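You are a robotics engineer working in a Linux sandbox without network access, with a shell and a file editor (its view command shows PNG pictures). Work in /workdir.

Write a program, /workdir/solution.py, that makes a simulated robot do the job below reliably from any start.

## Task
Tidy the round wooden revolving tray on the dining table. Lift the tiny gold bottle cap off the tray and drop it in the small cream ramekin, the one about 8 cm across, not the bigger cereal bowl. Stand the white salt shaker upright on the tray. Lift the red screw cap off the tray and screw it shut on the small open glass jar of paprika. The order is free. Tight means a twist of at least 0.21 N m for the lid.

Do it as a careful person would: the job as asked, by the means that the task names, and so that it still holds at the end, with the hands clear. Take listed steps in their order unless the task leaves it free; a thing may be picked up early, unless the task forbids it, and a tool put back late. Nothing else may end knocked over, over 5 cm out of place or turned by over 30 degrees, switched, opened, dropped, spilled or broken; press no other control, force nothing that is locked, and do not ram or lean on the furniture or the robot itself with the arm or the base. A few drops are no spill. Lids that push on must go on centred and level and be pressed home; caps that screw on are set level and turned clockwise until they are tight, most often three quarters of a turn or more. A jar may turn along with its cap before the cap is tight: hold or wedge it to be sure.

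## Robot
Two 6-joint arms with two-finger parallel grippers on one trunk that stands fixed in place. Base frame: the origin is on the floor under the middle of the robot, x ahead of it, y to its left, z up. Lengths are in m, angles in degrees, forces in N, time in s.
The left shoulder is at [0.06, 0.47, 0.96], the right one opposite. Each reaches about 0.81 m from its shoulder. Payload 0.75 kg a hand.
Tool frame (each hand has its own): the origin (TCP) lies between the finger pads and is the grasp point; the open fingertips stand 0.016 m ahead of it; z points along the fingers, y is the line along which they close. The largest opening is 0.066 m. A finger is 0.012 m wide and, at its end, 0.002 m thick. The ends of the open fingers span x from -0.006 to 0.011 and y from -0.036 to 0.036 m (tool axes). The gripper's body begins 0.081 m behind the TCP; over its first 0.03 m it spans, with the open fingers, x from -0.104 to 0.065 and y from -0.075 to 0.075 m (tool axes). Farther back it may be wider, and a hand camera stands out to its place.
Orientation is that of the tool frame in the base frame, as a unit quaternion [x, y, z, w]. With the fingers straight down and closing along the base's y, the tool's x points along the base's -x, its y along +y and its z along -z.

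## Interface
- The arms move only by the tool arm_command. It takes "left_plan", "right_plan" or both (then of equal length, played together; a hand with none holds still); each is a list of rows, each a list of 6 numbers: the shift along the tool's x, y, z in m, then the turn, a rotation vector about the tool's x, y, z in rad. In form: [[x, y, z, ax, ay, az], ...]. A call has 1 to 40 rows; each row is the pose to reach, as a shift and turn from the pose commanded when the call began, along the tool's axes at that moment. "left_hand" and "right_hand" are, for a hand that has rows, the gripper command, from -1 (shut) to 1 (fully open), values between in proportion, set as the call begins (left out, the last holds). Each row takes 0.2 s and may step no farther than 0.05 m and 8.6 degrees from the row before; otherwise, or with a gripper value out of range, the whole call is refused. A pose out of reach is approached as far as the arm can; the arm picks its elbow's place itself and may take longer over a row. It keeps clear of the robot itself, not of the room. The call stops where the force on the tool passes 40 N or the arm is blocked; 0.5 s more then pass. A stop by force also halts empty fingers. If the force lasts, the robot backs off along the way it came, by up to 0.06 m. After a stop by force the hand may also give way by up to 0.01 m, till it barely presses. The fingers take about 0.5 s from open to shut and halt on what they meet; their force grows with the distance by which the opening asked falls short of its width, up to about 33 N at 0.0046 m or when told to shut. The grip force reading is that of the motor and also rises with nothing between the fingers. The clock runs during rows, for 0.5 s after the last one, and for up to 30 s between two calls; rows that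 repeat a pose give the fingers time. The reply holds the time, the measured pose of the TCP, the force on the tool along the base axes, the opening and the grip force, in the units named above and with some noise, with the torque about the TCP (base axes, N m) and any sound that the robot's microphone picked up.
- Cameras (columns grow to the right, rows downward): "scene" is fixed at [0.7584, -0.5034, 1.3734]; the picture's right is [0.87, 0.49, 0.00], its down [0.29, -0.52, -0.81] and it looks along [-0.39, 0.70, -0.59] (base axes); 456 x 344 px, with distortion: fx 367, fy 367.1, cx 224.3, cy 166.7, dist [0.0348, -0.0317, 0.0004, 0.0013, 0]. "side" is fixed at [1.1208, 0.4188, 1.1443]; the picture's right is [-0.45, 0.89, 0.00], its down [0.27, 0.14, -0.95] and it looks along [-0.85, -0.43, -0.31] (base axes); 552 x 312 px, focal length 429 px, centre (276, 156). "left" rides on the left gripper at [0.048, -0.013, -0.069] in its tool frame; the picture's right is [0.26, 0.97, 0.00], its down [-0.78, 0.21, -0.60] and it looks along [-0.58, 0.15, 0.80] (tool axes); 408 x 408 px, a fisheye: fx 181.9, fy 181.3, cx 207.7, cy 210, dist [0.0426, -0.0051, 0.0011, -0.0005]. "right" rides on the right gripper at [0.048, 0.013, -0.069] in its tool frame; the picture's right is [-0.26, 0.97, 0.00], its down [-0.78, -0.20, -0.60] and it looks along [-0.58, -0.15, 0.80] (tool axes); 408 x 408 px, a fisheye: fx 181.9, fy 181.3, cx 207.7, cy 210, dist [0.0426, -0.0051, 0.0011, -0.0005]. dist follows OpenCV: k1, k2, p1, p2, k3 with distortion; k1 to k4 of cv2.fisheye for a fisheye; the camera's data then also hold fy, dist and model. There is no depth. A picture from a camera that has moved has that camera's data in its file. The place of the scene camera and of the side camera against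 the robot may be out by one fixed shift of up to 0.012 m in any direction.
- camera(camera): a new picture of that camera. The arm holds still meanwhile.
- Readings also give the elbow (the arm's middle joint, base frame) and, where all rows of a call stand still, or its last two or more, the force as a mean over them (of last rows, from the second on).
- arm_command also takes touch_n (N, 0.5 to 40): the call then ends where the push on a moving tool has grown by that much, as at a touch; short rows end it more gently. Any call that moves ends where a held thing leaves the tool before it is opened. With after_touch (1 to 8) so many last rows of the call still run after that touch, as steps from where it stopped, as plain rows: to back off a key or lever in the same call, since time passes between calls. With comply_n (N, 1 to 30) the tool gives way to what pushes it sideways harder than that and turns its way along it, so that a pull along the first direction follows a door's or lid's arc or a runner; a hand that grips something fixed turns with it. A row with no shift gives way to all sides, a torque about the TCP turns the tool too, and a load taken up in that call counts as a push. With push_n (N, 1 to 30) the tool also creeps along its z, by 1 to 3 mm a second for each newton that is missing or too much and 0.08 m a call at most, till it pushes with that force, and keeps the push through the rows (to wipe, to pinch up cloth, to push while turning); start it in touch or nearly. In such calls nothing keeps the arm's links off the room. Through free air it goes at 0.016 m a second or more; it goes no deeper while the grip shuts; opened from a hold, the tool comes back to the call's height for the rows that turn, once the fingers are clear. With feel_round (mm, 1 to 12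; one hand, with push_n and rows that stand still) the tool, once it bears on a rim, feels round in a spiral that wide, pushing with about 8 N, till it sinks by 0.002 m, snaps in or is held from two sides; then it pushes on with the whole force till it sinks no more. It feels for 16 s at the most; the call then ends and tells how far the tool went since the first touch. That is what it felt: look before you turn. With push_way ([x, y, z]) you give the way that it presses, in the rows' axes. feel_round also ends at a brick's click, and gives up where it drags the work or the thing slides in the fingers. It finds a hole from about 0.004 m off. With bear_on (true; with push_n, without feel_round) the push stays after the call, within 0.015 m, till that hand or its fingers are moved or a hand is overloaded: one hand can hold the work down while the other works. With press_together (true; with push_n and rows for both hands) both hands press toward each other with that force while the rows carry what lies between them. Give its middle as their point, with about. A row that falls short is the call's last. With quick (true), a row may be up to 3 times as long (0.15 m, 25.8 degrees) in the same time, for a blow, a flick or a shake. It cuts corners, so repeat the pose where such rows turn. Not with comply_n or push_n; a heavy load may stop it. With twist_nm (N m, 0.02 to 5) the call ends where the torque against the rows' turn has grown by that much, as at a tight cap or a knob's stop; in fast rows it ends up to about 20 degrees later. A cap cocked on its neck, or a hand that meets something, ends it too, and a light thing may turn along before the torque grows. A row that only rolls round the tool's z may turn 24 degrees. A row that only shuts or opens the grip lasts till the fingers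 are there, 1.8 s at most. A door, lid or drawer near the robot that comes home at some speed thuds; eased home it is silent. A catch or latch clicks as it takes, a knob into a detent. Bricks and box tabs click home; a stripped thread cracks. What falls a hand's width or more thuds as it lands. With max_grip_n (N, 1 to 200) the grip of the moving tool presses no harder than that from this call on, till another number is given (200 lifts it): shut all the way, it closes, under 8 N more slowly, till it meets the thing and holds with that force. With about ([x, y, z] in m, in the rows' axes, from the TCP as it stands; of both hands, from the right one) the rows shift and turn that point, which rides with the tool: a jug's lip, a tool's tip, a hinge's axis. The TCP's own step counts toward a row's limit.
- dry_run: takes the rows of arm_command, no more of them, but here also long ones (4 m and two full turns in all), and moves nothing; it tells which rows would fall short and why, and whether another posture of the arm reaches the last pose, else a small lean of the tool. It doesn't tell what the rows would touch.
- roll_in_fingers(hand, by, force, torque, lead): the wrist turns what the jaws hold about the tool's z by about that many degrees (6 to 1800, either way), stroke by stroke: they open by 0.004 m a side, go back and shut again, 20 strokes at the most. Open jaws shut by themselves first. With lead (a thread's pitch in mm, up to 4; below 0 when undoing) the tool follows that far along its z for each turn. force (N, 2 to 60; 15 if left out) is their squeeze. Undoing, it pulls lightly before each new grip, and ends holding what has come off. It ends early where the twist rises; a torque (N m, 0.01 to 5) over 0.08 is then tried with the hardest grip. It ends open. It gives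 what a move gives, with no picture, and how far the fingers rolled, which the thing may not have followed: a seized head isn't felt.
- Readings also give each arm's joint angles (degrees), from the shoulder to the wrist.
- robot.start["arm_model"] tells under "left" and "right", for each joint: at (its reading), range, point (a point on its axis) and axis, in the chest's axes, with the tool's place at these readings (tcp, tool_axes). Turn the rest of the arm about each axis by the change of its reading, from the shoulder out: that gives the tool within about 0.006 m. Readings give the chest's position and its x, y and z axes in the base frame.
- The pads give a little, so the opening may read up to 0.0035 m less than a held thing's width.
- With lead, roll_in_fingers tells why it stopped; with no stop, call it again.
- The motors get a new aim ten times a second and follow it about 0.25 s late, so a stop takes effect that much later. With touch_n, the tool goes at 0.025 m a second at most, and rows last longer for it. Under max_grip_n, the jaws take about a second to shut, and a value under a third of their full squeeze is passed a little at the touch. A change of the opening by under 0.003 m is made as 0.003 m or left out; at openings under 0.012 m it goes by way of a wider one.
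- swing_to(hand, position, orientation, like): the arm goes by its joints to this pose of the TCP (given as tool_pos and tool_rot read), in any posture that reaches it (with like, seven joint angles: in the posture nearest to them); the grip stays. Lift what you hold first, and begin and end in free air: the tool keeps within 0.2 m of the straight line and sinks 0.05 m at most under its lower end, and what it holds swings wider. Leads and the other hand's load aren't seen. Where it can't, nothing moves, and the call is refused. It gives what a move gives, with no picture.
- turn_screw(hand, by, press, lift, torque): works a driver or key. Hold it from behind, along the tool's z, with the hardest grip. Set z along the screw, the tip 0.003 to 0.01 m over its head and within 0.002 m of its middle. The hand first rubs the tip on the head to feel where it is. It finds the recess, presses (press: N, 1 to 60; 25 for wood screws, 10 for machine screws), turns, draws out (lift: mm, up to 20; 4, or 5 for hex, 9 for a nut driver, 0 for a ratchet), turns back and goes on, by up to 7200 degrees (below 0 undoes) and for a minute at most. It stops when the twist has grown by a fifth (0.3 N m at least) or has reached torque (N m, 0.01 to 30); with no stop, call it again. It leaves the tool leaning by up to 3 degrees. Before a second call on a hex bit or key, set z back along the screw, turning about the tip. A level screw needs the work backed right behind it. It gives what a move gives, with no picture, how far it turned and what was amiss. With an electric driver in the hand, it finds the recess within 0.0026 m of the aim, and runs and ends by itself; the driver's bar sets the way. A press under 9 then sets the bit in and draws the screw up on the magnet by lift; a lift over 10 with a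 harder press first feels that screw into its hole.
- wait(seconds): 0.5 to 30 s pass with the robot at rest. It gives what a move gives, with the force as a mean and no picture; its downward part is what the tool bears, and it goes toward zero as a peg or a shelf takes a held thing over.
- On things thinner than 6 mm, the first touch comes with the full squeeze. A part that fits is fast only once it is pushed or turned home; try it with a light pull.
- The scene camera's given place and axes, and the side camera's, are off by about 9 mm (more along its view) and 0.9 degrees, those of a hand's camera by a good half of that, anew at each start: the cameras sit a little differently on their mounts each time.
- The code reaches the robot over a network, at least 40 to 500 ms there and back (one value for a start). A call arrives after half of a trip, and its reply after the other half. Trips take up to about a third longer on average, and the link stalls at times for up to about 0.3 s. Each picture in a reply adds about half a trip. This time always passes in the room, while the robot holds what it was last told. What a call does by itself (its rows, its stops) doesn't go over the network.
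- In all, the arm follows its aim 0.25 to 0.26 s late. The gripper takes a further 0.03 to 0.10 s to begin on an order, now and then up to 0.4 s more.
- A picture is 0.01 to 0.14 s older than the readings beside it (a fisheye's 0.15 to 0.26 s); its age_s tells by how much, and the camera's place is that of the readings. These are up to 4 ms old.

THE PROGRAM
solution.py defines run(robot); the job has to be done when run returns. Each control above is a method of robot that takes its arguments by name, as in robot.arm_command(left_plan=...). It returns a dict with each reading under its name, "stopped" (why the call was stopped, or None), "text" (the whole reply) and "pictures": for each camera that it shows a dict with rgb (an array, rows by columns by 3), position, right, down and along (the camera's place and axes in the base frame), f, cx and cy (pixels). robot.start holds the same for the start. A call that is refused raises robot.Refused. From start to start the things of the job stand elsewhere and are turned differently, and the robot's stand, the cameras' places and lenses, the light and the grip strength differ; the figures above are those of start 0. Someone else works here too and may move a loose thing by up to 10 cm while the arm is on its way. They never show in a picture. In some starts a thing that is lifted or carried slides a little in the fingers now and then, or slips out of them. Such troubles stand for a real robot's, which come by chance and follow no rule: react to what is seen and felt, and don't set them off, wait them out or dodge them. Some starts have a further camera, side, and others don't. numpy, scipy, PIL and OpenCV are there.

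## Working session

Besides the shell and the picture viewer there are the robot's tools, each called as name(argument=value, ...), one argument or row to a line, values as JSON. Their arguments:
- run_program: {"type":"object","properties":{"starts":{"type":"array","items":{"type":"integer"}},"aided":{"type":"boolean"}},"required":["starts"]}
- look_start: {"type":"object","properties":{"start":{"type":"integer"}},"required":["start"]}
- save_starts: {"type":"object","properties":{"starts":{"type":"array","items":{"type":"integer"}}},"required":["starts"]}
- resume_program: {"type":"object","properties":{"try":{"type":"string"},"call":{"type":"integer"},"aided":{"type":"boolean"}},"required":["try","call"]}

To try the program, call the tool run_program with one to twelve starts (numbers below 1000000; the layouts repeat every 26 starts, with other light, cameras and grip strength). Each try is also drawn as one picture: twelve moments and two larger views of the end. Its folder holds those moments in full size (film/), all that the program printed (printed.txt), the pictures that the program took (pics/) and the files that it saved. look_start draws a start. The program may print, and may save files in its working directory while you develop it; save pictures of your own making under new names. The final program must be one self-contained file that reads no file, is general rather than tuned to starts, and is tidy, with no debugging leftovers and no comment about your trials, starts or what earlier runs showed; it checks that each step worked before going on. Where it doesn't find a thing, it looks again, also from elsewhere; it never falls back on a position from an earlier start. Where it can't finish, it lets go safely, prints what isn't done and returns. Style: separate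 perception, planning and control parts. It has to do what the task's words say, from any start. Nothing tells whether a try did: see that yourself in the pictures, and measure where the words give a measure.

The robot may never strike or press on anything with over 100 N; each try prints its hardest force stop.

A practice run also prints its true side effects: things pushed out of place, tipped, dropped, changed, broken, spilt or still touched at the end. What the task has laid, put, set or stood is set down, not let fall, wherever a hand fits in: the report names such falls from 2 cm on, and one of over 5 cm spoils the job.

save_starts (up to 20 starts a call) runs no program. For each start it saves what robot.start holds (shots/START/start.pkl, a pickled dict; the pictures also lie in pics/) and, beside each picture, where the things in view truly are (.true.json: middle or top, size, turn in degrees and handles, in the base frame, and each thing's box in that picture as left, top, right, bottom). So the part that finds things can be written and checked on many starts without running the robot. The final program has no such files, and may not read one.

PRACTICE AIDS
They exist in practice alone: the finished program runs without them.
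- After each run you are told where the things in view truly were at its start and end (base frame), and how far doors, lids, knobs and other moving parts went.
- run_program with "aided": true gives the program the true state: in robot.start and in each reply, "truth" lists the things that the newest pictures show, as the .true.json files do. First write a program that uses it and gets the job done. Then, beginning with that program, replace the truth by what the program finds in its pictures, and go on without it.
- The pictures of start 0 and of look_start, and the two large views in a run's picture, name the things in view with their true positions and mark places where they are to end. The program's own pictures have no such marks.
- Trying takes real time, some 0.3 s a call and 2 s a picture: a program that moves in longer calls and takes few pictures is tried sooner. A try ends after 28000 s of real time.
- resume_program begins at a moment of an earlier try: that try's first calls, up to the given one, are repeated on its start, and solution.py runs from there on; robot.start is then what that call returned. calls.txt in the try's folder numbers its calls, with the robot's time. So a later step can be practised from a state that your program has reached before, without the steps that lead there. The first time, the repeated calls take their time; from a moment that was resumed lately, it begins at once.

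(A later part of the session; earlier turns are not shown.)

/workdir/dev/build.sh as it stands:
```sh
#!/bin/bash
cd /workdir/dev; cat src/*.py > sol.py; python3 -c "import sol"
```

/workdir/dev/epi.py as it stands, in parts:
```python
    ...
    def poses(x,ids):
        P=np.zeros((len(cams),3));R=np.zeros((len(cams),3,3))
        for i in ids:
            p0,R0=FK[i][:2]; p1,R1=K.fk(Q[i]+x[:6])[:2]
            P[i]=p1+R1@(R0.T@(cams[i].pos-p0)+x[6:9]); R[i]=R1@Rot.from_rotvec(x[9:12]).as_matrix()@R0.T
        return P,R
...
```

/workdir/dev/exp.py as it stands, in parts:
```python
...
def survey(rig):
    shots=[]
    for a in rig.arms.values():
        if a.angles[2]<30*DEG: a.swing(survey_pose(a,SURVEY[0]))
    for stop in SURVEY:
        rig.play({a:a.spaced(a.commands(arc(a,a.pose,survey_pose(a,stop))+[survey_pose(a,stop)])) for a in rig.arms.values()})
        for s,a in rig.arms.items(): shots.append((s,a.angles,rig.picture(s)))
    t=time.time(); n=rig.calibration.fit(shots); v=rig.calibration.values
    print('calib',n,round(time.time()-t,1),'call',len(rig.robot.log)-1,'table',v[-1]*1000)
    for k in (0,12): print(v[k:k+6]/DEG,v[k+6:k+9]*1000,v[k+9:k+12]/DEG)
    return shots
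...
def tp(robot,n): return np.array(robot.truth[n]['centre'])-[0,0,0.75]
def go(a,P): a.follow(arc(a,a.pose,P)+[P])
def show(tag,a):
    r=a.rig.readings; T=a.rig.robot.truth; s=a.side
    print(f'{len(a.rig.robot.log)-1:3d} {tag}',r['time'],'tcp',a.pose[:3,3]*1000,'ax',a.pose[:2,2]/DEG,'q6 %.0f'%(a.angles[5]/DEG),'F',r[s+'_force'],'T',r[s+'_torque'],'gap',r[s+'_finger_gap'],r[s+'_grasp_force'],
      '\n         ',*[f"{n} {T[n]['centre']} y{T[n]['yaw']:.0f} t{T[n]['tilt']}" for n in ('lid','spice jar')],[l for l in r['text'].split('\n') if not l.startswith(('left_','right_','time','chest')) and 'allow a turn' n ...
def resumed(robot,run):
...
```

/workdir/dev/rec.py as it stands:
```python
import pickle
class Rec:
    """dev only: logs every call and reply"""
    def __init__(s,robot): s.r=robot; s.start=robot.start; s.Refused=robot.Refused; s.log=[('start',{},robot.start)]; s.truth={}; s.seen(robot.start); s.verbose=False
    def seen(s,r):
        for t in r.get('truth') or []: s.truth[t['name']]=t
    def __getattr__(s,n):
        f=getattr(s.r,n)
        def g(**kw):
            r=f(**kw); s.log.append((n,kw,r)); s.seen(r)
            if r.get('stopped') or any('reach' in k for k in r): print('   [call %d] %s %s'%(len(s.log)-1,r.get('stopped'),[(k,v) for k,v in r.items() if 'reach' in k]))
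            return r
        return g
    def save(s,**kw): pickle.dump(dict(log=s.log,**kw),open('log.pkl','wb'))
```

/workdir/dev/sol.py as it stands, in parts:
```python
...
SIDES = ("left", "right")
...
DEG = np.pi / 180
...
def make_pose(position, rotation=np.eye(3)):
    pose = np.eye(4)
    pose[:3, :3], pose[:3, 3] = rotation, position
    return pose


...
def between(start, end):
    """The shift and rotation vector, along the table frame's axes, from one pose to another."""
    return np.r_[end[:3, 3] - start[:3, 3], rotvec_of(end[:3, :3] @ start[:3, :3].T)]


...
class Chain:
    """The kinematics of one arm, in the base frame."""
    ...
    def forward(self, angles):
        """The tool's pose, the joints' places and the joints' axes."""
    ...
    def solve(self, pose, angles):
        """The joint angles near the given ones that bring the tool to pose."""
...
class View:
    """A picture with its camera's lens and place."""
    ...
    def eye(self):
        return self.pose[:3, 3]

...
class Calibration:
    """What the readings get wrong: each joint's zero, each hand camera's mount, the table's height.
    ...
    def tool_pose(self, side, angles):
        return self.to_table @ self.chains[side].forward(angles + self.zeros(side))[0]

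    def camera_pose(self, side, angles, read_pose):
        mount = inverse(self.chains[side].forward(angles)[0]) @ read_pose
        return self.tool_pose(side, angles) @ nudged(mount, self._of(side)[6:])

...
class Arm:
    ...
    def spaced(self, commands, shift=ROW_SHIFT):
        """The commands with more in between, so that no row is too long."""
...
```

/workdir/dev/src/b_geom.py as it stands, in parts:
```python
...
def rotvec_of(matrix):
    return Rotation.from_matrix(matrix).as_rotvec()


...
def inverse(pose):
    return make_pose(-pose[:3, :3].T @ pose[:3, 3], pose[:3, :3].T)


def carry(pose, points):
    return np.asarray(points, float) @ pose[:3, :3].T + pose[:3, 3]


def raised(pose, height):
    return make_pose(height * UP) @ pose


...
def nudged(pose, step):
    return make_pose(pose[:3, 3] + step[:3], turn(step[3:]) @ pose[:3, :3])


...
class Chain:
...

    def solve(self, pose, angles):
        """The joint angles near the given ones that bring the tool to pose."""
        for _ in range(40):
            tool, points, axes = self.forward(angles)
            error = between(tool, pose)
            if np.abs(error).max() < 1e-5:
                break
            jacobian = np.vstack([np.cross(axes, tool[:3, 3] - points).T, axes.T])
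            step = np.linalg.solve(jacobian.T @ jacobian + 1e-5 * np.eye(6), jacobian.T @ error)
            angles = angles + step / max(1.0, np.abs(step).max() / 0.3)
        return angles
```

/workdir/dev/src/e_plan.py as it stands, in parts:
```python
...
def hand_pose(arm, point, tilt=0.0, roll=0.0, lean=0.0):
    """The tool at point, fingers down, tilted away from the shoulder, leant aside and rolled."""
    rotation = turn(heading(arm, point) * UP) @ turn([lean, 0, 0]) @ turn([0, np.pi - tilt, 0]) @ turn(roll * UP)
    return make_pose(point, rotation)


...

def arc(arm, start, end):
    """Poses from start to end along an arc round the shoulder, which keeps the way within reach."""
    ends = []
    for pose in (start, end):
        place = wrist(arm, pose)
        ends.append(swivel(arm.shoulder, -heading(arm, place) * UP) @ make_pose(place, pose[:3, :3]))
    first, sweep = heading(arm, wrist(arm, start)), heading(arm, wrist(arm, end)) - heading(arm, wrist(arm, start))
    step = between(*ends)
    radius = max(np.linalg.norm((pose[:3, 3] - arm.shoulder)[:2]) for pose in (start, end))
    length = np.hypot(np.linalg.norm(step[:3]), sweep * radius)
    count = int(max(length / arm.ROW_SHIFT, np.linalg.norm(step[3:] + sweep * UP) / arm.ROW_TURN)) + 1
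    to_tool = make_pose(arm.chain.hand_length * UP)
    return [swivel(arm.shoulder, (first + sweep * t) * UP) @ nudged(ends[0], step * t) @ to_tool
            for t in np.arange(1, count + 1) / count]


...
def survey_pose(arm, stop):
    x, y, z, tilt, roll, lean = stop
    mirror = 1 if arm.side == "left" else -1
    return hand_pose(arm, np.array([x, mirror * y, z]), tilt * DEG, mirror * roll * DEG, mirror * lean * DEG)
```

View /tmp/a.png

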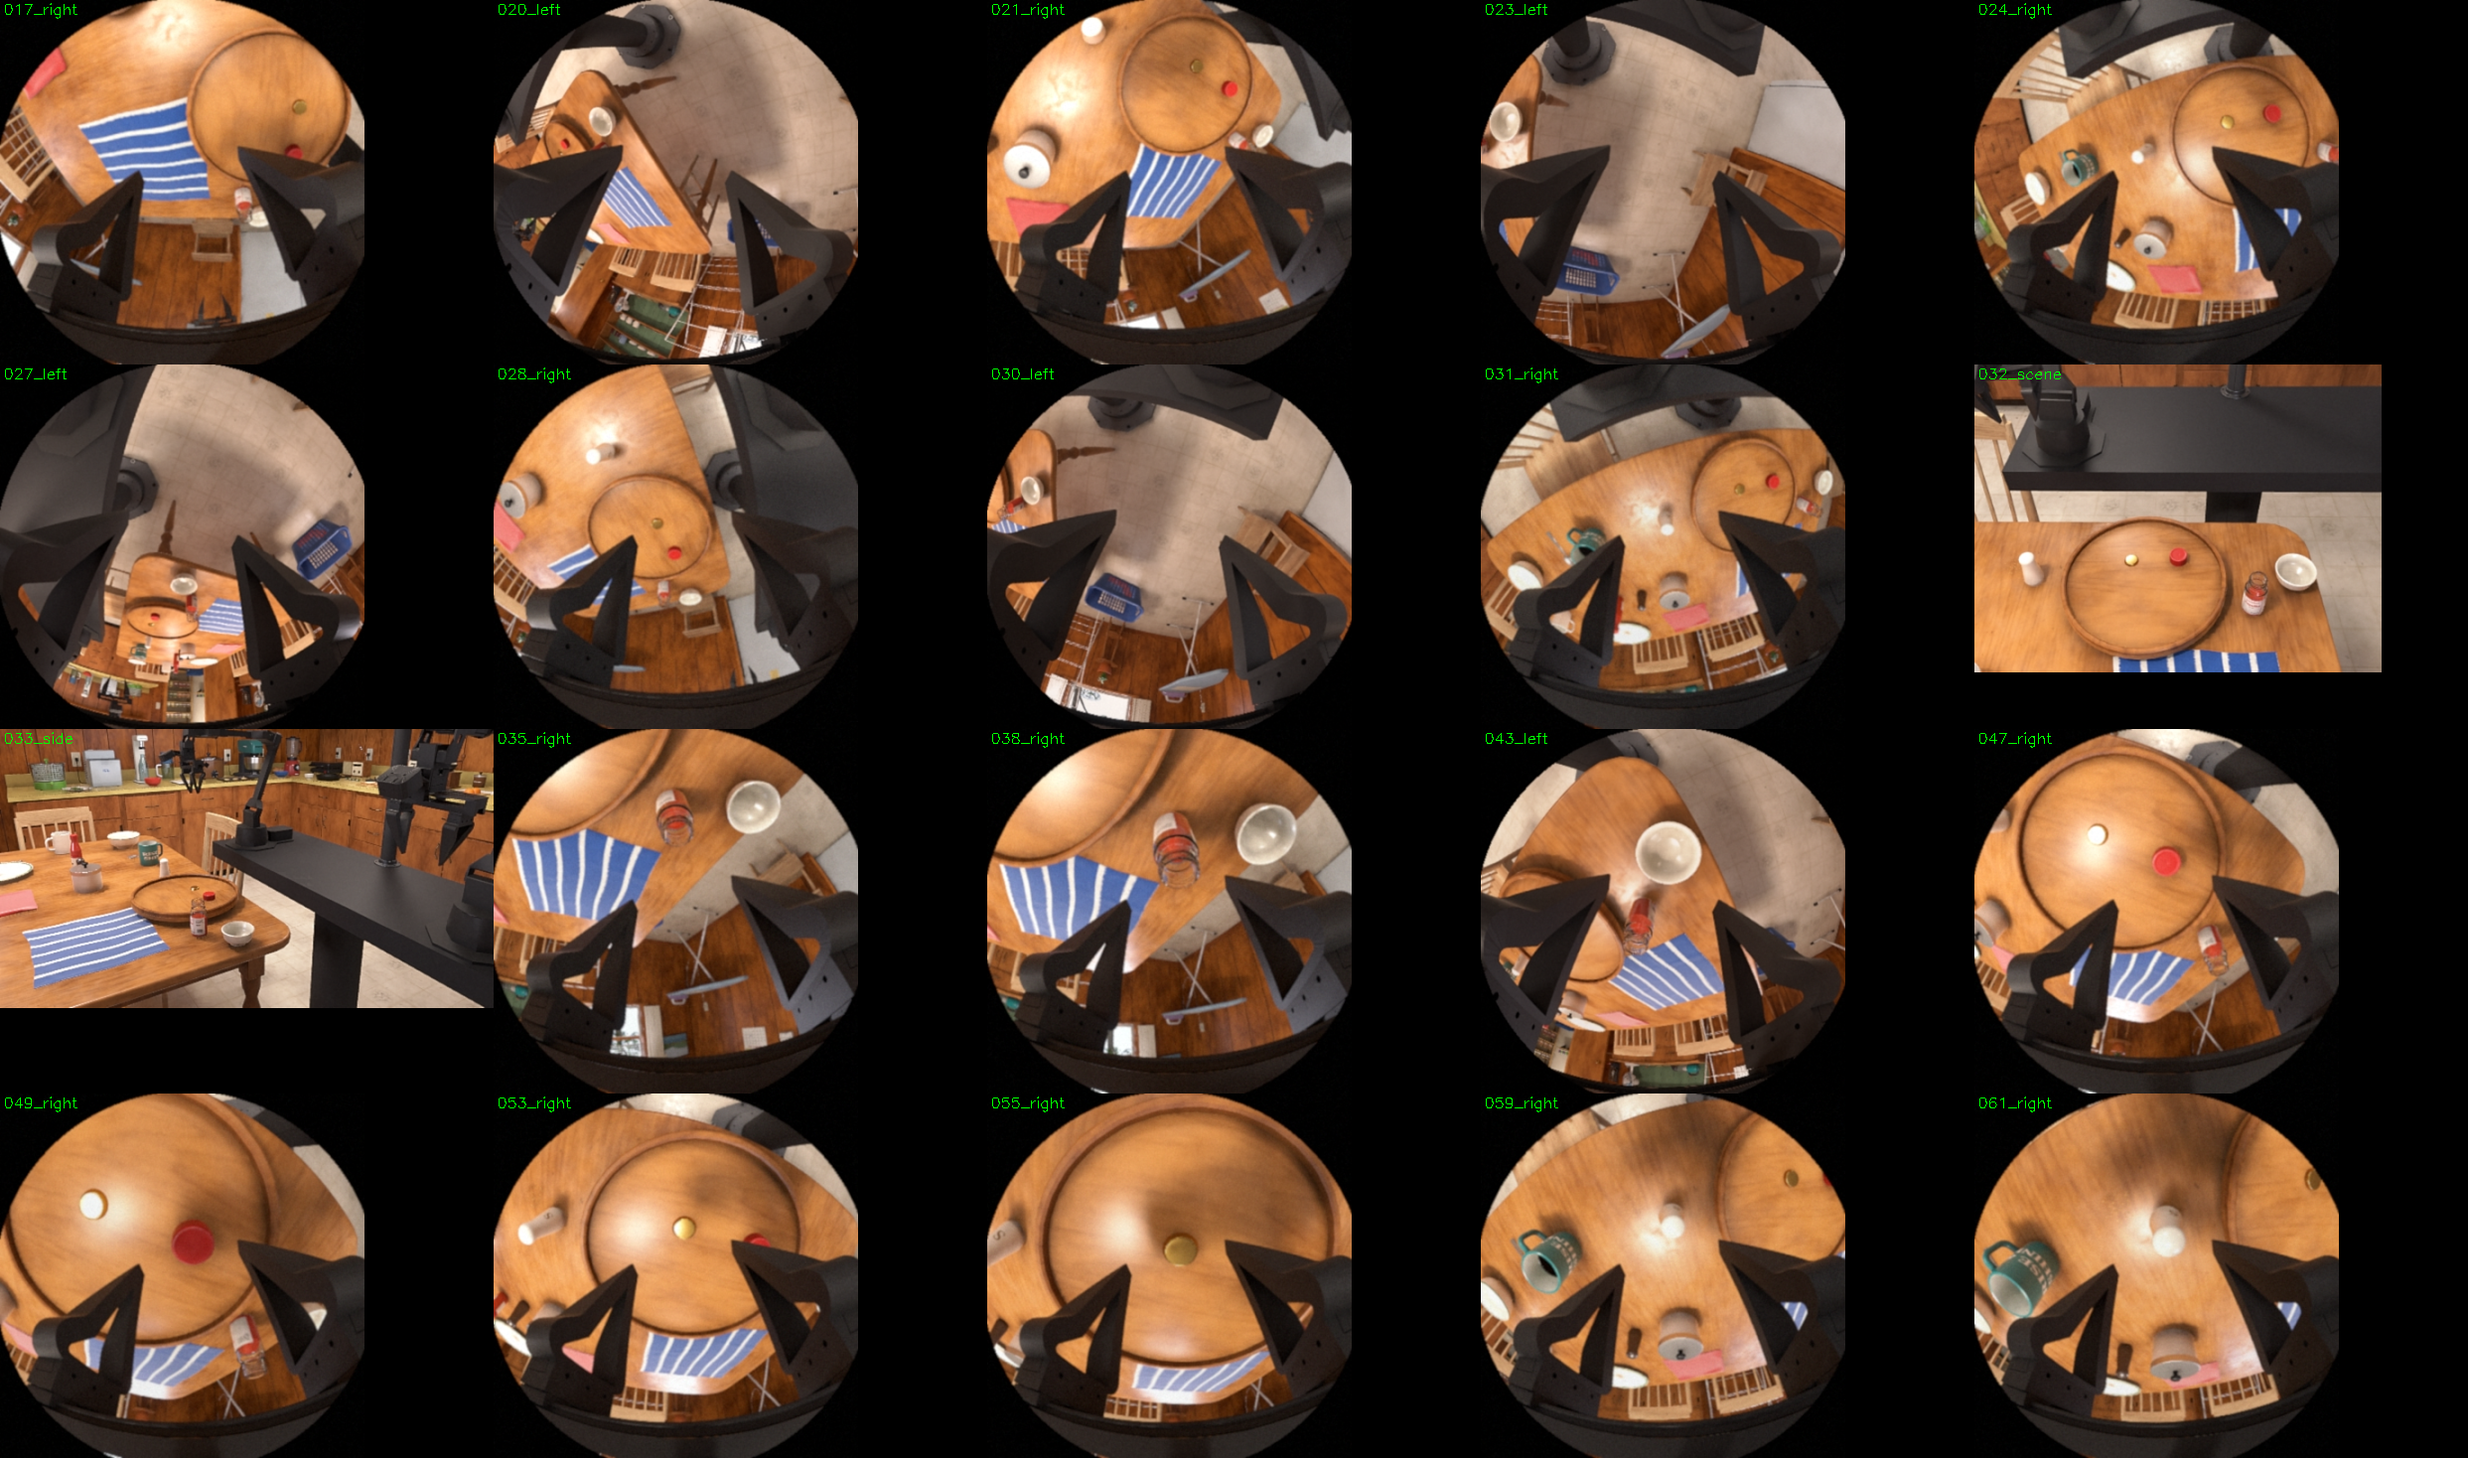

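```bash
cd /workdir/dev; python3 - <<'EOF'
import pickle; from sol import *
np.set_printoptions(precision=3,suppress=True,linewidth=200)
D=pickle.load(open('/workdir/runs/008_start8/log.pkl','rb')); st=D['log'][0][2]
ch=Chain(st['arm_model']['left'],np.array(st['chest position']))
E=[];Q=[]
for n,kw,r in D['log']:
    if 'left_tool_pos' not in r: continue
    P=make_pose(r['left_tool_pos'],Rotation.from_quat(r['left_tool_rot']).as_matrix()); q=np.array(r['left_joint angles'])[ch.index]*DEG
    e=between(ch.forward(q)[0],P); E.append(np.r_[e[:3]*1000,e[3:]/DEG]); Q.append((ch.solve(P,q)-q)/DEG)
E=np.array(E);Q=np.array(Q)
print(E.mean(0),E.std(0)); print(Q.mean(0),Q.std(0)); print(Q[-14:]); print(st['arm_model']['left']); print(r['text'] if 'left_tool_pos' in r else [x for x in D['log'] if 'left_tool_pos' in x[2]][-1][2]['text'])
EOF
```

```text
[-0.072  0.007  0.134  0.007  0.002  0.008] [0.273 0.271 0.292 0.058 0.07  0.051]
[ 0.004 -0.018 -0.003 -0.002  0.024  0.011] [0.036 0.055 0.09  0.055 0.085 0.054]
[[-0.    -0.059 -0.016 -0.011  0.029  0.055]
 [-0.037 -0.044  0.102  0.063 -0.152 -0.025]
 [-0.009 -0.032 -0.003  0.027  0.098 -0.035]
 [-0.012 -0.078  0.106  0.008 -0.129  0.074]
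 [ 0.004  0.006  0.021 -0.065  0.023  0.061]
 [-0.05   0.011 -0.044  0.108  0.112  0.016]
 [-0.011 -0.033  0.035 -0.058  0.002  0.051]
 [ 0.057 -0.011 -0.098 -0.075  0.096 -0.015]
 [-0.065  0.025 -0.033  0.07  -0.016 -0.058]
 [-0.066 -0.067 -0.101  0.009  0.137  0.014]
 [ 0.03  -0.05  -0.008 -0.098 -0.029  0.112]
 [-0.032  0.008  0.027  0.027  0.139 -0.021]
 [ 0.046 -0.109  0.123 -0.032 -0.017 -0.022]
 [-0.026  0.006 -0.075  0.066  0.036 -0.151]]
{'at': [28.08, 8.76, 0.0, 80.21, -0.03, 91.66, 27.92], 'range': [[-175.0, 175.0], [-104.0, 70.0], [0.0, 0.0], [2.0, 178.0], [-175.0, 175.0], [-105.0, 126.0], [-175.0, 175.0]], 'point': [[0.06, 0.47, -0.048], [0.06, 0.47, 0.0], [0.06, 0.47, 0.0], [0.1522, 0.4208, 0.2874], [0.3287, 0.3266, 0.291], [0.4169, 0.2796, 0.2928], [0.4159, 0.2802, 0.1881]], 'axis': [[0.0, 0.0, -1.0], [0.4708, 0.8823, 0.0], [0.0, 0.0, 0.0], [0.4708, 0.8823, 0.0], [-0.8821, 0.4707, -0.018], [0.4708, 0.8823, 0.0005], [0.0094, -0.0056, 0.9999]], 'slides': [False, False, False, False, False, False, False], 'tcp': [0.4151, 0.2807, 0.0931], 'tool_axes': [[-1.0, 0.002, 0.0086], [0.002, 1.0, 0.0056], [-0.0086, 0.0056, -0.9999]]}
time: 60.4
left_tool_pos: [0.2554, 0.1729, 0.8748]
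left_tool_rot: [0.468, 0.884, -0.007, 0.003]
left_force: [-2.0, 2.8, 3.3]
left_torque: [-0.23, -0.21, -0.03]
left_finger_gap: 0.0379
left_grasp_force: 33.1
left_joint angles: [56.4, 9.3, 0.0, 115.7, 0.6, 54.4, 0.3]
left_elbow: [0.1189, 0.3809, 1.2459]
right_tool_pos: [0.3096, -0.4711, 1.0766]
right_tool_rot: [-0.002, 1.0, 0.011, -0.002]
right_force: [3.5, -0.9, -0.5]
right_torque: [0.02, -0.06, 0.03]
right_finger_gap: 0.066
right_grasp_force: 0.0
right_joint angles: [-1.3, -20.5, 0.0, 107.7, 1.3, 93.1, -1.5]
right_elbow: [0.0111, -0.469, 1.262]
left joints allow a turn about the tool's z of: [170.0, -170.0]
chest position: [0.0001, -0.0, 0.9599]
chest axes: [[1.0, 0.0, 0.0], [0.0, 1.0, 0.0], [0.0, 0.0, 1.0]]
```

```bash
cd /workdir/dev; python3 - <<'EOF'
import re
s=open('src/b_geom.py').read()
old=s[s.index("    def solve(self, pose, angles):"):]
new='''    def _slopes(self, angles):
        tool, points, axes = self.forward(angles)
        return tool, np.vstack([np.cross(axes, tool[:3, 3] - points).T, axes.T])

    def solve(self, pose, angles):
        """The joint angles near the given ones that bring the tool to pose."""
        for _ in range(40):
            tool, slopes = self._slopes(angles)
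            error = between(tool, pose)
            if np.abs(error).max() < 1e-5:
                break
            step = np.linalg.solve(slopes.T @ slopes + 1e-5 * np.eye(6), slopes.T @ error)
            angles = angles + step / max(1.0, np.abs(step).max() / 0.3)
        return angles

    def blend(self, pose, angles):
        """The joint angles that best agree with a rounded reading of the pose and of the angles."""
        tool, slopes = self._slopes(angles)
        weight = np.repeat([1 / 0.0001, 1 / (0.07 * DEG)], 3) ** 2
        normal = slopes.T @ (slopes * weight[:, None]) + np.eye(6) / (0.035 * DEG) ** 2
        return angles + np.linalg.solve(normal, slopes.T @ (weight * between(tool, pose)))


'''
open('src/b_geom.py','w').write(s.replace(old,new))
EOF
cat > src/f_ctrl.py <<'EOF'
# ======================================================================================
# Control
# ======================================================================================

class Friction:
    """How far a joint's command must lie beyond its angle: a sag, and a lag along the way it moves.

    Both are learnt, joint by joint, from where moves in free air end.
    """

    SAG = np.array([0.0, -1.2, -0.2, 0.0, -0.1, 0.0]) * DEG
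    LAG = np.array([0.12, 1.05, 0.35, 0.15, 0.18, 0.18]) * DEG

    def __init__(self):
        self.state = np.c_[self.SAG, self.LAG]
        self.doubt = np.array([np.diag([(0.5 * DEG) ** 2, (0.25 * lag) ** 2]) for lag in self.LAG])

    def offset(self, way):
        return self.state[:, 0] + self.state[:, 1] * way

    def unsettle(self, sag, lag=0.0):
        self.doubt[:, 0, 0] += sag ** 2
        self.doubt[:, 1, 1] += lag ** 2

    def learn(self, way, shortfall, travel):
        self.unsettle(0.02 * DEG + 0.8 * travel * self.LAG, 0.4 * travel * self.LAG)
        for joint in np.flatnonzero(np.abs(way) == 1):
            slope, doubt = np.array([1.0, way[joint]]), self.doubt[joint]
            gain = doubt @ slope / (slope @ doubt @ slope + (0.08 * DEG) ** 2)
            self.state[joint] += gain * np.clip(shortfall[joint], -2 * self.LAG[joint], 2 * self.LAG[joint])
            doubt -= np.outer(gain, slope @ doubt)
        self.state[:, 1] = np.clip(self.state[:, 1], 0.4 * self.LAG, 2 * self.LAG)


class Arm:
    """One arm, spoken to in true poses."""

    FULL_GAP = 0.066
    ROW_SHIFT, ROW_TURN = 0.04, 8 * DEG

    def __init__(self, rig, side):
        self.rig, self.side = rig, side
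        self.chain = rig.calibration.chains[side]
        self.friction = Friction()
        self.aim = self._read_pose()    # the pose last commanded, as the motors reckon it

    def _reading(self, name):
        return np.array(self.rig.readings[f"{self.side}_{name}"], float)

    def _read_pose(self):
        return make_pose(self._reading("tool_pos"), Rotation.from_quat(self._reading("tool_rot")).as_matrix())

    @property
    def angles(self):
        return self.chain.blend(self._read_pose(), self._reading("joint angles")[self.chain.index] * DEG)

    @property
    def pose(self):
        return self.rig.calibration.tool_pose(self.side, self.angles)

    @property
    def shoulder(self):
        return carry(self.rig.calibration.to_table, self.chain.shoulder)

    @property
    def gap(self):
        return float(self._reading("finger_gap"))

    @property
    def force(self):
        return self._reading("force")

    @property
    def twist(self):
        """The torque on the tool against a clockwise roll."""
        return float(-self._reading("torque") @ self.pose[:3, 2])

    def resume(self):
        """Takes the command up again from where a stop has left the arm."""
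        self.aim = self._read_pose()
        self.friction.unsettle(0.3 * Friction.LAG)

    def angles_for(self, pose, near):
        zeros = self.rig.calibration.zeros(self.side)
        return self.chain.solve(inverse(self.rig.calibration.to_table) @ pose, near + zeros) - zeros

    def swing(self, pose):
        """Goes to pose joint by joint with the elbow bent upward, also out of a full stretch."""
        angles = self.angles_for(pose, np.r_[self.angles[0], 0, 90 * DEG, 0, 90 * DEG, 0])
        self.aim, like = self.chain.forward(angles)[0], np.zeros(7)
        like[self.chain.index] = angles / DEG
        self.rig.readings.update(self.rig.robot.swing_to(
            hand=self.side, position=self.aim[:3, 3].tolist(), like=like.tolist(),
            orientation=Rotation.from_matrix(self.aim[:3, :3]).as_quat().tolist()))

    def commands(self, poses):
        """The motor poses that bring the tool through the poses and leave it at rest there.

        Also gives the joint angles at the end and the way in which each joint last moves.
        """
        angles, way, result = self.angles, np.zeros(6), []
        for pose in poses:
            last, angles = angles, self.angles_for(pose, angles)
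            way = np.clip(way + (angles - last) / (0.05 * DEG), -1, 1)
            result.append(self.chain.forward(angles + self.friction.offset(way))[0])
        result += [result[-1], self.chain.forward(angles + self.friction.offset(0))[0]]
        return self._spaced(result), angles, way

    def _spaced(self, commands):
        """The commands with more in between, so that no row is too long."""
        result, last = [], self.aim
        for command in commands:
            step = between(last, command)
            count = int(max(np.linalg.norm(step[:3]) / 0.049, np.linalg.norm(step[3:]) / (8.5 * DEG))) + 1
            result += [nudged(last, step * (k + 1) / count) for k in range(count)]
            last = command
        return result

    def rows(self, commands):
        steps = [inverse(self.aim) @ command for command in commands]
        return [np.r_[step[:3, 3], rotvec_of(step[:3, :3])].tolist() for step in steps]

    def follow(self, poses, **options):
        """Goes through the poses; gives the reason why it was stopped, if it was."""
        return self.rig.move({self: poses}, **options)

    def go(self, pose, step=0.02, **options):
        """Goes straight to pose."""
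        return self.follow(line(self.pose, pose, step), **options)

    def settle(self, pose, within=0.001, tries=4):
        """Corrects the command until the tool truly stands at pose, in free air."""
        for _ in range(tries):
            error = between(self.pose, pose)
            if np.linalg.norm(error[:3] * (1, 1, 0.5)) < within and np.linalg.norm(error[3:]) < 10 * within:
                return
            self.go(pose)

    def grip(self, gap, **options):
        """Opens or shuts the fingers to gap while the arm stands."""
        options[f"{self.side}_hand"] = float(np.clip(2 * gap / self.FULL_GAP - 1, -1, 1))
        self.rig.play({self: [self.aim] * 2}, **options)

    def look(self):
        view = self.rig.picture(self.side)
        view.pose = self.rig.calibration.camera_pose(self.side, self.angles, view.pose)
        return view


class Rig:
    """The robot: its readings, its calibration and its two arms."""

    CHUNK = 40

    def __init__(self, robot):
        self.robot = robot
        self.readings = dict(robot.start)
        chest = np.array(robot.start["chest position"])
        self.calibration = Calibration({side: Chain(robot.start["arm_model"][side], chest) for side in SIDES})
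        self.arms = {side: Arm(self, side) for side in SIDES}

    def picture(self, camera):
        return View(self.robot.camera(camera=camera)["pictures"][camera])

    def move(self, paths, free=True, **options):
        """Takes arms along their paths together; free tells that they will touch nothing."""
        starts = {arm: arm.pose for arm in paths}
        plans = {arm: arm.commands(poses) for arm, poses in paths.items()}
        stop = self.play({arm: plan[0] for arm, plan in plans.items()}, **options)
        for arm, (_, angles, way) in plans.items():
            if free and not stop:
                arm.friction.learn(way, angles - arm.angles, np.linalg.norm(between(starts[arm], arm.pose)[:3]))
        return stop

    def play(self, commands, **options):
        """Plays lists of motor poses, one for each arm that is to move; gives the reason for a stop."""
        count = max(map(len, commands.values()))
        commands = {arm: poses + poses[-1:] * (count - len(poses)) for arm, poses in commands.items()}
        for first in range(0, count, self.CHUNK):
            parts = {arm: poses[first:first + self.CHUNK] for arm, poses in commands.items()}
            plans = {f"{arm.side}_plan": arm.rows(part) for arm, part in parts.items()}
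            reply = self.robot.arm_command(**plans, **options)
            self.readings.update(reply)
            stop = reply["stopped"] or next((key for key in reply if "out of reach" in key), None)
            for arm, part in parts.items():
                arm.aim = part[-1]
                if stop:
                    arm.resume()
            if stop:
                return stop
        return None


EOF
python3 - <<'EOF'
s=open('/workdir/dev/src/e_plan.py').read()
s=s.replace('''def arc(arm, start, end):''','''def line(start, end, step):
    """Poses from start to end along a straight line, at most step apart."""
    whole = between(start, end)
    count = int(max(np.linalg.norm(whole[:3]) / step, np.linalg.norm(whole[3:]) / (7.5 * DEG))) + 1
    return [nudged(start, whole * (k + 1) / count) for k in range(count)]


def arc(arm, start, end):''')
open('/workdir/dev/src/e_plan.py','w').write(s)
s=open('/workdir/dev/exp.py').read()
s=s.replace("rig.play({a:a.spaced(a.commands(arc(a,a.pose,survey_pose(a,stop))+[survey_pose(a,stop)])) for a in rig.arms.values()})","rig.move({a:arc(a,a.pose,survey_pose(a,stop)) for a in rig.arms.values()})")
s=s.replace("a.follow(arc(a,a.pose,P)+[P])","a.follow(arc(a,a.pose,P))")
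open('/workdir/dev/exp.py','w').write(s)
EOF
./build.sh; grep -h "out of reach\|short" -r /workdir/runs/*/printed.txt | sort | uniq | head -5
cat > ../solution.py <<'EOF'
import sys; sys.path.insert(0,'/workdir/dev')
from exp import *
def run(robot):
    robot,rig,D=resumed(robot,'008_start8'); a=rig.arms['left']; show('start',a)
    def move(P):
        st=between(a.pose,P); a.go(P); e=between(P,a.pose)
        print('t %.1f'%rig.readings['time'],'want',st[:3]*1000,'err',e[:3]*1000,e[3:]/DEG,'  sag',a.friction.state[:,0]/DEG,'lag',a.friction.state[:,1]/DEG)
    seq=([0,0,0],[0,0,0],[0,0,-10],[0,0,-10],[2,0,-10],[2,0,-10],[2,2,-10],[2,2,-10],[0,2,-12],[0,2,-12],[0,1,-12],[-1,1,-12],[-1,1,-16],[-1,1,-20],[-1,1,10],[-1,1,0],[-1,1,-4],[-1,1,-8],[-1,1,-12])
    for P in (raised(a.pose,0.03),hand_pose(a,np.array([0.5,0.1,0.12]))):
        for d in seq: move(nudged(P,np.r_[np.array(d)/1000,0,0,0]))
        p=a.pose; rig.readings.update(robot.wait(seconds=3)); print('creep',between(p,a.pose)[:3]*1000)
EOF
```

```text
   !! None [('left hand out of reach, approached as far as the arm can', 'row 8 (row 8: the arm would meet the other arm; short by 0.022 m and 5.0 degrees)')]
   !! stopped in row 5 (left hand): the force on the tool passed its limit at 40 N (the readings are from after the stop) (hand on the other arm); the commanded pose is now the measured one [('left hand out of reach, approached as far as the arm can', 'row 4 (row 4: the arm would meet the other arm; short by 0.003 m and 2.0 degrees)')]
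   [call 10] None [('right hand out of reach, approached as far as the arm can', 'row 1 (row 1: joint 3, 5 at its end (1 is at the shoulder); short by 0.033 m and 2.0 degrees)')]
   [call 13] None [('right hand out of reach, approached as far as the arm can', 'row 1 (row 1: joint 3, 5 at its end (1 is at the shoulder); short by 0.01 m and 3.0 degrees)')]
   [call 16] None [('right hand out of reach, approached as far as the arm can', 'row 1 (row 1: joint 3, 5 at its end (1 is at the shoulder); short by 0.023 m and 2.0 degrees)')]
```

resume_program(
  try="runs/008_start8",
  call=59,
  aided=true,
)

```text
start 8: the program ran to its end; ended at 118 s after 40 calls; force stops 0; side effects: spice jar/cap is still touched; picture: runs/015_start8/film.png
truly, at the start (base frame, m): bottle cap middle [0.606, 0.175, 0.78], turned 36.0 degrees; ramekin middle [0.442, 0.327, 0.77], turned -34.0 degrees; salt shaker middle [0.635, -0.134, 0.791], turned -159.0 degrees; middle of the revolving tray top [0.54, 0.097, 0.777], turned 45.0 degrees; spice jar middle [0.256, 0.174, 0.8], turned 153.0 degrees; lid middle [0.455, 0.111, 0.786], turned 45.0 degrees; revolving tray top middle [0.54, 0.097, 0.772], turned to -0.0 degrees (shut 0.0, open 360.0); blue dish cloth middle [0.656, 0.403, 0.751], its own corners [[0.878, 0.412, 0.751], [0.655, 0.617, 0.752], [0.445, 0.396, 0.751], [0.669, 0.192, 0.751]], 100% lying open
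truly, at the end (base frame, m): bottle cap middle [0.606, 0.175, 0.78], turned 36.0 degrees; ramekin middle [0.442, 0.327, 0.77], turned -34.0 degrees; salt shaker middle [0.635, -0.134, 0.791], turned -159.0 degrees; middle of the revolving tray top [0.54, 0.097, 0.777], turned 45.0 degrees; spice jar middle [0.256, 0.174, 0.8], turned 153.0 degrees; lid middle [0.498, 0.096, 0.852], turned 47.0 degrees; revolving tray top middle [0.54, 0.097, 0.772], turned to 0.1 degrees (shut 0.0, open 360.0); blue dish cloth middle [0.656, 0.403, 0.751], its own corners [[0.878, 0.412, 0.751], [0.655, 0.617, 0.752], [0.445, 0.396, 0.751], [0.669, 0.192, 0.751]], 100% lying open; sugar tin lid middle [0.921, 0.068, 0.831], turned 45.0 degrees; sugar tin middle [0.921, 0.068, 0.787], turned 45.0 degrees
truly, parts that move: revolving tray top turns from 0 (shut) to 360 (open) degrees: -0 at the start, -0 to 0.1 on the way, 0.1 at the end
t [ 0.87 -0.66  4.4 ] err [-0.44  0.34 -3.45] [0.24 0.18 0.04]   sag [ 0.01 -1.4  -0.06  0.04 -0.2  -0.15] lag [0.12 1.13 0.32 0.12 0.2  0.15]
t 96.9 want [ 2.44 -0.34  3.45] err [-0.74  0.07 -4.58] [0.23 0.16 0.14]   sag [-0.01 -1.47 -0.13  0.06 -0.12 -0.2 ] lag [0.12 1.09 0.35 0.12 0.22 0.17]
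t 98.1 want [ 0.74 -0.07  4.58] err [-0.36  0.45 -3.41] [0.24 0.17 0.2 ]   sag [-0.01 -1.54 -0.15  0.07 -0.1  -0.25] lag [0.12 1.13 0.35 0.12 0.23 0.18]
t 99.3 want [0.36 1.55 3.41] err [-1.41  0.74 -6.29] [ 0.45  0.42 -0.22]   sag [-0.03 -1.64 -0.23  0.09 -0.06 -0.22] lag [0.13 1.17 0.32 0.12 0.22 0.17]
t 100.6 want [ 1.41 -0.74  6.29] err [-0.18 -0.12 -2.33] [ 0.19  0.21 -0.07]   sag [-0.03 -1.74 -0.15  0.09 -0.11 -0.21] lag [0.13 1.2  0.29 0.12 0.2  0.18]
t 101.8 want [-1.82  0.12  0.33] err [-0.86  1.18 -6.  ] [ 0.31  0.4  -0.14]   sag [-0.02 -1.83 -0.25  0.09 -0.04 -0.17] lag [0.13 1.22 0.26 0.12 0.19 0.19]
t 103.0 want [ 0.86 -1.18  6.  ] err [-0.94  1.1  -2.4 ] [0.24 0.34 0.27]   sag [-0.02 -1.85 -0.3   0.09 -0.05 -0.22] lag [0.13 1.23 0.27 0.12 0.19 0.18]
t 104.3 want [ 0.94 -2.1   2.4 ] err [ 0.79 -0.27  1.89] [-0.18 -0.18 -0.02]   sag [-0.01 -1.82 -0.27  0.09 -0.06 -0.2 ] lag [0.13 1.24 0.27 0.12 0.19 0.17]
t 105.5 want [-1.79  0.27 -1.89] err [-0.48  0.95 -1.77] [ 0.2   0.28 -0.06]   sag [ 0.   -1.86 -0.28  0.09 -0.09 -0.18] lag [0.13 1.25 0.27 0.12 0.19 0.18]
t 106.7 want [ 0.48 -0.95 -2.23] err [0.22 0.54 0.79] [ 0.01  0.06 -0.05]   sag [ 0.02 -1.86 -0.26  0.09 -0.13 -0.15] lag [0.13 1.25 0.27 0.12 0.2  0.18]
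t 108.0 want [-0.22 -0.54 -4.79] err [ 0.08 -0.42  0.99] [-0.16 -0.17 -0.12]   sag [ 0.01 -1.79 -0.31  0.09 -0.07 -0.13] lag [0.13 1.27 0.26 0.12 0.19 0.18]
t 109.4 want [-0.08  0.42 29.01] err [ 0.22 -0.07 -0.92] [0.01 0.04 0.1 ]   sag [ 0.01 -1.85 -0.28  0.09 -0.08 -0.15] lag [0.13 1.28 0.25 0.12 0.19 0.18]
t 110.8 want [-0.22  0.07 -9.08] err [-0.66  0.42 -0.49] [0.06 0.13 0.11]   sag [ 0.01 -1.82 -0.34  0.09 -0.07 -0.18] lag [0.13 1.29 0.24 0.12 0.19 0.19]
t 112.1 want [ 0.66 -0.42 -3.51] err [ 0.7  -0.62  2.07] [-0.23 -0.24  0.12]   sag [ 0.01 -1.78 -0.32  0.09 -0.05 -0.2 ] lag [0.13 1.3  0.25 0.12 0.19 0.19]
t 113.3 want [-0.7   0.62 -6.07] err [ 0.2  -0.21  3.4 ] [-0.1  -0.09 -0.18]   sag [ 0.01 -1.73 -0.25  0.09 -0.13 -0.16] lag [0.13 1.3  0.25 0.12 0.2  0.19]
t 114.5 want [-0.2   0.21 -7.4 ] err [ 0.32 -0.47  1.21] [-0.1  -0.11  0.07]   sag [ 0.01 -1.72 -0.22  0.09 -0.14 -0.18] lag [0.13 1.31 0.26 0.12 0.2  0.18]
creep [-0.32  0.22 -0.29]
```

```bash
cd /workdir; cat $(ls -d runs/* | tail -1)/printed.txt | cut -c1-220
```

```text
  0 start 60.5 tcp [256.94 177.35 124.93] ax [-0.03  0.03] q6 0 F [-2.5, 3.4, 3.5] T [-0.2, -0.26, 0.0] gap 0.0379 33.0 
          lid [0.257, 0.174, 0.867] y31 t0 spice jar [0.256, 0.174, 0.8] y153 t0 ['taken']
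t 62.0 want [ 0.  0. 30.] err [-0.3  -0.86  0.23] [-0.11 -0.04  0.23]   sag [ 0.   -1.2  -0.15  0.   -0.04  0.  ] lag [0.12 1.05 0.35 0.15 0.18 0.18]
t 63.2 want [ 0.3   0.86 -0.23] err [-0.53  0.42 -0.5 ] [-0.    0.13  0.21]   sag [ 0.03 -1.2  -0.21  0.   -0.02 -0.12] lag [0.12 1.05 0.3  0.15 0.18 0.18]
t 64.6 want [ 0.53 -0.42 -9.5 ] err [ 0.09 -1.12  2.15] [-0.14 -0.18 -0.05]   sag [ 0.03 -1.11 -0.14  0.08 -0.1  -0.18] lag [0.12 1.14 0.34 0.15 0.22 0.18]
t 65.8 want [-0.09  1.12 -2.15] err [-0.49 -0.99  0.32] [-0.14  0.1  -0.16]   sag [-0.01 -1.12 -0.12 -0.02 -0.11 -0.11] lag [0.12 1.13 0.36 0.12 0.23 0.18]
t 67.1 want [ 2.49  0.99 -0.32] err [-0.8   0.42 -0.82] [ 0.14  0.11 -0.06]   sag [-0.03 -1.13 -0.15 -0.02 -0.11 -0.11] lag [0.12 1.12 0.38 0.12 0.23 0.18]
t 68.3 want [ 0.8  -0.42  0.82] err [ 0.19 -0.58  0.72] [-0.11 -0.16  0.18]   sag [-0.05 -1.11 -0.14 -0.02 -0.11 -0.11] lag [0.12 1.1  0.37 0.12 0.23 0.18]
t 69.5 want [-0.19  2.58 -0.72] err [0.28 0.17 0.35] [-0.1  -0.04  0.24]   sag [-0.03 -1.09 -0.15 -0.03 -0.09 -0.16] lag [0.12 1.09 0.37 0.12 0.22 0.18]
t 70.8 want [-0.28 -0.17 -0.35] err [-0.07  0.22  0.37] [-0.04  0.01  0.02]   sag [-0.03 -1.07 -0.15 -0.03 -0.1  -0.15] lag [0.12 1.1  0.37 0.12 0.22 0.18]
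t 72.1 want [-1.93 -0.22 -2.37] err [-0.29  0.56 -0.6 ] [ 0.22  0.18 -0.06]   sag [-0.02 -1.09 -0.14 -0.03 -0.14 -0.12] lag [0.13 1.09 0.37 0.12 0.23 0.2 ]
t 73.4 want [ 0.29 -0.56  0.6 ] err [-0.    0.14 -0.49] [0.11 0.08 0.3 ]   sag [-0.02 -1.12 -0.14 -0.03 -0.16 -0.19] lag [0.13 1.1  0.37 0.12 0.24 0.16]
t 74.6 want [ 0.   -1.14  0.49] err [-0.14  0.38 -0.32] [ 0.01  0.   -0.2 ]   sag [-0.02 -1.12 -0.17 -0.03 -0.16 -0.14] lag [0.13 1.1  0.38 0.12 0.24 0.15]
t 75.8 want [-0.86 -0.38  0.32] err [-0.11 -0.33 -0.16] [-0.01  0.    0.23]   sag [-0.03 -1.13 -0.17 -0.03 -0.16 -0.2 ] lag [0.13 1.1  0.38 0.12 0.24 0.12]
t 77.1 want [ 0.11  0.33 -3.84] err [-0.69 -0.01  0.35] [-0.26 -0.06  0.2 ]   sag [-0.03 -1.07 -0.24 -0.03 -0.09 -0.24] lag [0.13 1.12 0.36 0.12 0.23 0.13]
t 78.3 want [ 0.69  0.01 -4.35] err [0.23 0.22 0.56] [ 0.04 -0.15 -0.25]   sag [-0.03 -1.05 -0.24  0.04 -0.1  -0.22] lag [0.13 1.13 0.36 0.11 0.23 0.13]
t 79.7 want [-0.23 -0.22 29.44] err [-0.58 -0.09 -0.16] [-0.05  0.07 -0.02]   sag [-0.03 -1.04 -0.26  0.01 -0.08 -0.21] lag [0.13 1.13 0.37 0.1  0.23 0.13]
t 81.0 want [ 0.58  0.09 -9.84] err [ 0.08 -0.41  0.67] [-0.09  0.16 -0.04]   sag [-0.03 -1.04 -0.22 -0.05 -0.12 -0.21] lag [0.13 1.13 0.38 0.11 0.24 0.13]
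t 82.2 want [-0.08  0.41 -4.67] err [ 0.38 -0.94  0.48] [-0.14 -0.18 -0.15]   sag [-0.05 -1.04 -0.2  -0.03 -0.1  -0.2 ] lag [0.12 1.13 0.38 0.11 0.24 0.13]
t 83.4 want [-0.38  0.94 -4.48] err [ 0.8  -1.14 -0.05] [0.02 0.05 0.03]   sag [-0.04 -1.1  -0.12 -0.04 -0.13 -0.2 ] lag [0.12 1.12 0.39 0.11 0.24 0.13]
t 84.7 want [-0.8   1.14 -3.95] err [ 0.41 -0.32  0.33] [-0.02  0.    0.  ]   sag [-0.04 -1.11 -0.1  -0.04 -0.14 -0.2 ] lag [0.12 1.12 0.39 0.11 0.24 0.13]
creep [-0.11  0.12  0.  ]
t 91.9 want [243.76 -78.16 -23.26] err [0.85 1.21 1.  ] [ 0.15  0.03 -0.03]   sag [-0.   -1.17  0.09 -0.04 -0.29 -0.14] lag [0.12 1.11 0.36 0.11 0.21 0.14]
t 93.2 want [-0.85 -1.21 -1.  ] err [ 0.3   0.93 -1.51] [ 0.14  0.04 -0.07]   sag [ 0.02 -1.2   0.03 -0.   -0.26 -0.1 ] lag [0.12 1.13 0.33 0.11 0.2  0.14]
t 94.4 want [-0.3  -0.93 -8.49] err [-0.87  0.66 -4.4 ] [0.33 0.29 0.04]   sag [ 0.01 -1.31 -0.04  0.02 -0.23 -0.12] lag [0.12 1.06 0.31 0.12 0.19 0.14]
t 95.6 want [ 0.87 -0.66  4.4 ] err [-0.44  0.34 -3.45] [0.24 0.18 0.04]   sag [ 0.01 -1.4  -0.06  0.04 -0.2  -0.15] lag [0.12 1.13 0.32 0.12 0.2  0.15]
t 96.9 want [ 2.44 -0.34  3.45] err [-0.74  0.07 -4.58] [0.23 0.16 0.14]   sag [-0.01 -1.47 -0.13  0.06 -0.12 -0.2 ] lag [0.12 1.09 0.35 0.12 0.22 0.17]
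t 98.1 want [ 0.74 -0.07  4.58] err [-0.36  0.45 -3.41] [0.24 0.17 0.2 ]   sag [-0.01 -1.54 -0.15  0.07 -0.1  -0.25] lag [0.12 1.13 0.35 0.12 0.23 0.18]
t 99.3 want [0.36 1.55 3.41] err [-1.41  0.74 -6.29] [ 0.45  0.42 -0.22]   sag [-0.03 -1.64 -0.23  0.09 -0.06 -0.22] lag [0.13 1.17 0.32 0.12 0.22 0.17]
t 100.6 want [ 1.41 -0.74  6.29] err [-0.18 -0.12 -2.33] [ 0.19  0.21 -0.07]   sag [-0.03 -1.74 -0.15  0.09 -0.11 -0.21] lag [0.13 1.2  0.29 0.12 0.2  0.18]
t 101.8 want [-1.82  0.12  0.33] err [-0.86  1.18 -6.  ] [ 0.31  0.4  -0.14]   sag [-0.02 -1.83 -0.25  0.09 -0.04 -0.17] lag [0.13 1.22 0.26 0.12 0.19 0.19]
t 103.0 want [ 0.86 -1.18  6.  ] err [-0.94  1.1  -2.4 ] [0.24 0.34 0.27]   sag [-0.02 -1.85 -0.3   0.09 -0.05 -0.22] lag [0.13 1.23 0.27 0.12 0.19 0.18]
t 104.3 want [ 0.94 -2.1   2.4 ] err [ 0.79 -0.27  1.89] [-0.18 -0.18 -0.02]   sag [-0.01 -1.82 -0.27  0.09 -0.06 -0.2 ] lag [0.13 1.24 0.27 0.12 0.19 0.17]
t 105.5 want [-1.79  0.27 -1.89] err [-0.48  0.95 -1.77] [ 0.2   0.28 -0.06]   sag [ 0.   -1.86 -0.28  0.09 -0.09 -0.18] lag [0.13 1.25 0.27 0.12 0.19 0.18]
t 106.7 want [ 0.48 -0.95 -2.23] err [0.22 0.54 0.79] [ 0.01  0.06 -0.05]   sag [ 0.02 -1.86 -0.26  0.09 -0.13 -0.15] lag [0.13 1.25 0.27 0.12 0.2  0.18]
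t 108.0 want [-0.22 -0.54 -4.79] err [ 0.08 -0.42  0.99] [-0.16 -0.17 -0.12]   sag [ 0.01 -1.79 -0.31  0.09 -0.07 -0.13] lag [0.13 1.27 0.26 0.12 0.19 0.18]
t 109.4 want [-0.08  0.42 29.01] err [ 0.22 -0.07 -0.92] [0.01 0.04 0.1 ]   sag [ 0.01 -1.85 -0.28  0.09 -0.08 -0.15] lag [0.13 1.28 0.25 0.12 0.19 0.18]
t 110.8 want [-0.22  0.07 -9.08] err [-0.66  0.42 -0.49] [0.06 0.13 0.11]   sag [ 0.01 -1.82 -0.34  0.09 -0.07 -0.18] lag [0.13 1.29 0.24 0.12 0.19 0.19]
t 112.1 want [ 0.66 -0.42 -3.51] err [ 0.7  -0.62  2.07] [-0.23 -0.24  0.12]   sag [ 0.01 -1.78 -0.32  0.09 -0.05 -0.2 ] lag [0.13 1.3  0.25 0.12 0.19 0.19]
t 113.3 want [-0.7   0.62 -6.07] err [ 0.2  -0.21  3.4 ] [-0.1  -0.09 -0.18]   sag [ 0.01 -1.73 -0.25  0.09 -0.13 -0.16] lag [0.13 1.3  0.25 0.12 0.2  0.19]
t 114.5 want [-0.2   0.21 -7.4 ] err [ 0.32 -0.47  1.21] [-0.1  -0.11  0.07]   sag [ 0.01 -1.72 -0.22  0.09 -0.14 -0.18] lag [0.13 1.31 0.26 0.12 0.2  0.18]
creep [-0.32  0.22 -0.29]
```

```bash
cd /workdir/dev; python3 - <<'EOF'
s=open('src/f_ctrl.py').read()
s=s.replace("result += [result[-1], self.chain.forward(angles + self.friction.offset(0))[0]]","result += result[-1:] * 3 + [self.chain.forward(angles + self.friction.offset(0))[0]]")
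s=s.replace('''        self.unsettle(0.02 * DEG + 0.8 * travel * self.LAG, 0.4 * travel * self.LAG)
''','''        self.unsettle((0.06 + travel) * self.LAG + 0.02 * DEG, (0.02 + 0.4 * travel) * self.LAG)
''').replace("(0.08 * DEG) ** 2","((0.06 + travel) * DEG) ** 2")
open('src/f_ctrl.py','w').write(s)
EOF
./build.sh
```

```text
(no output)
```

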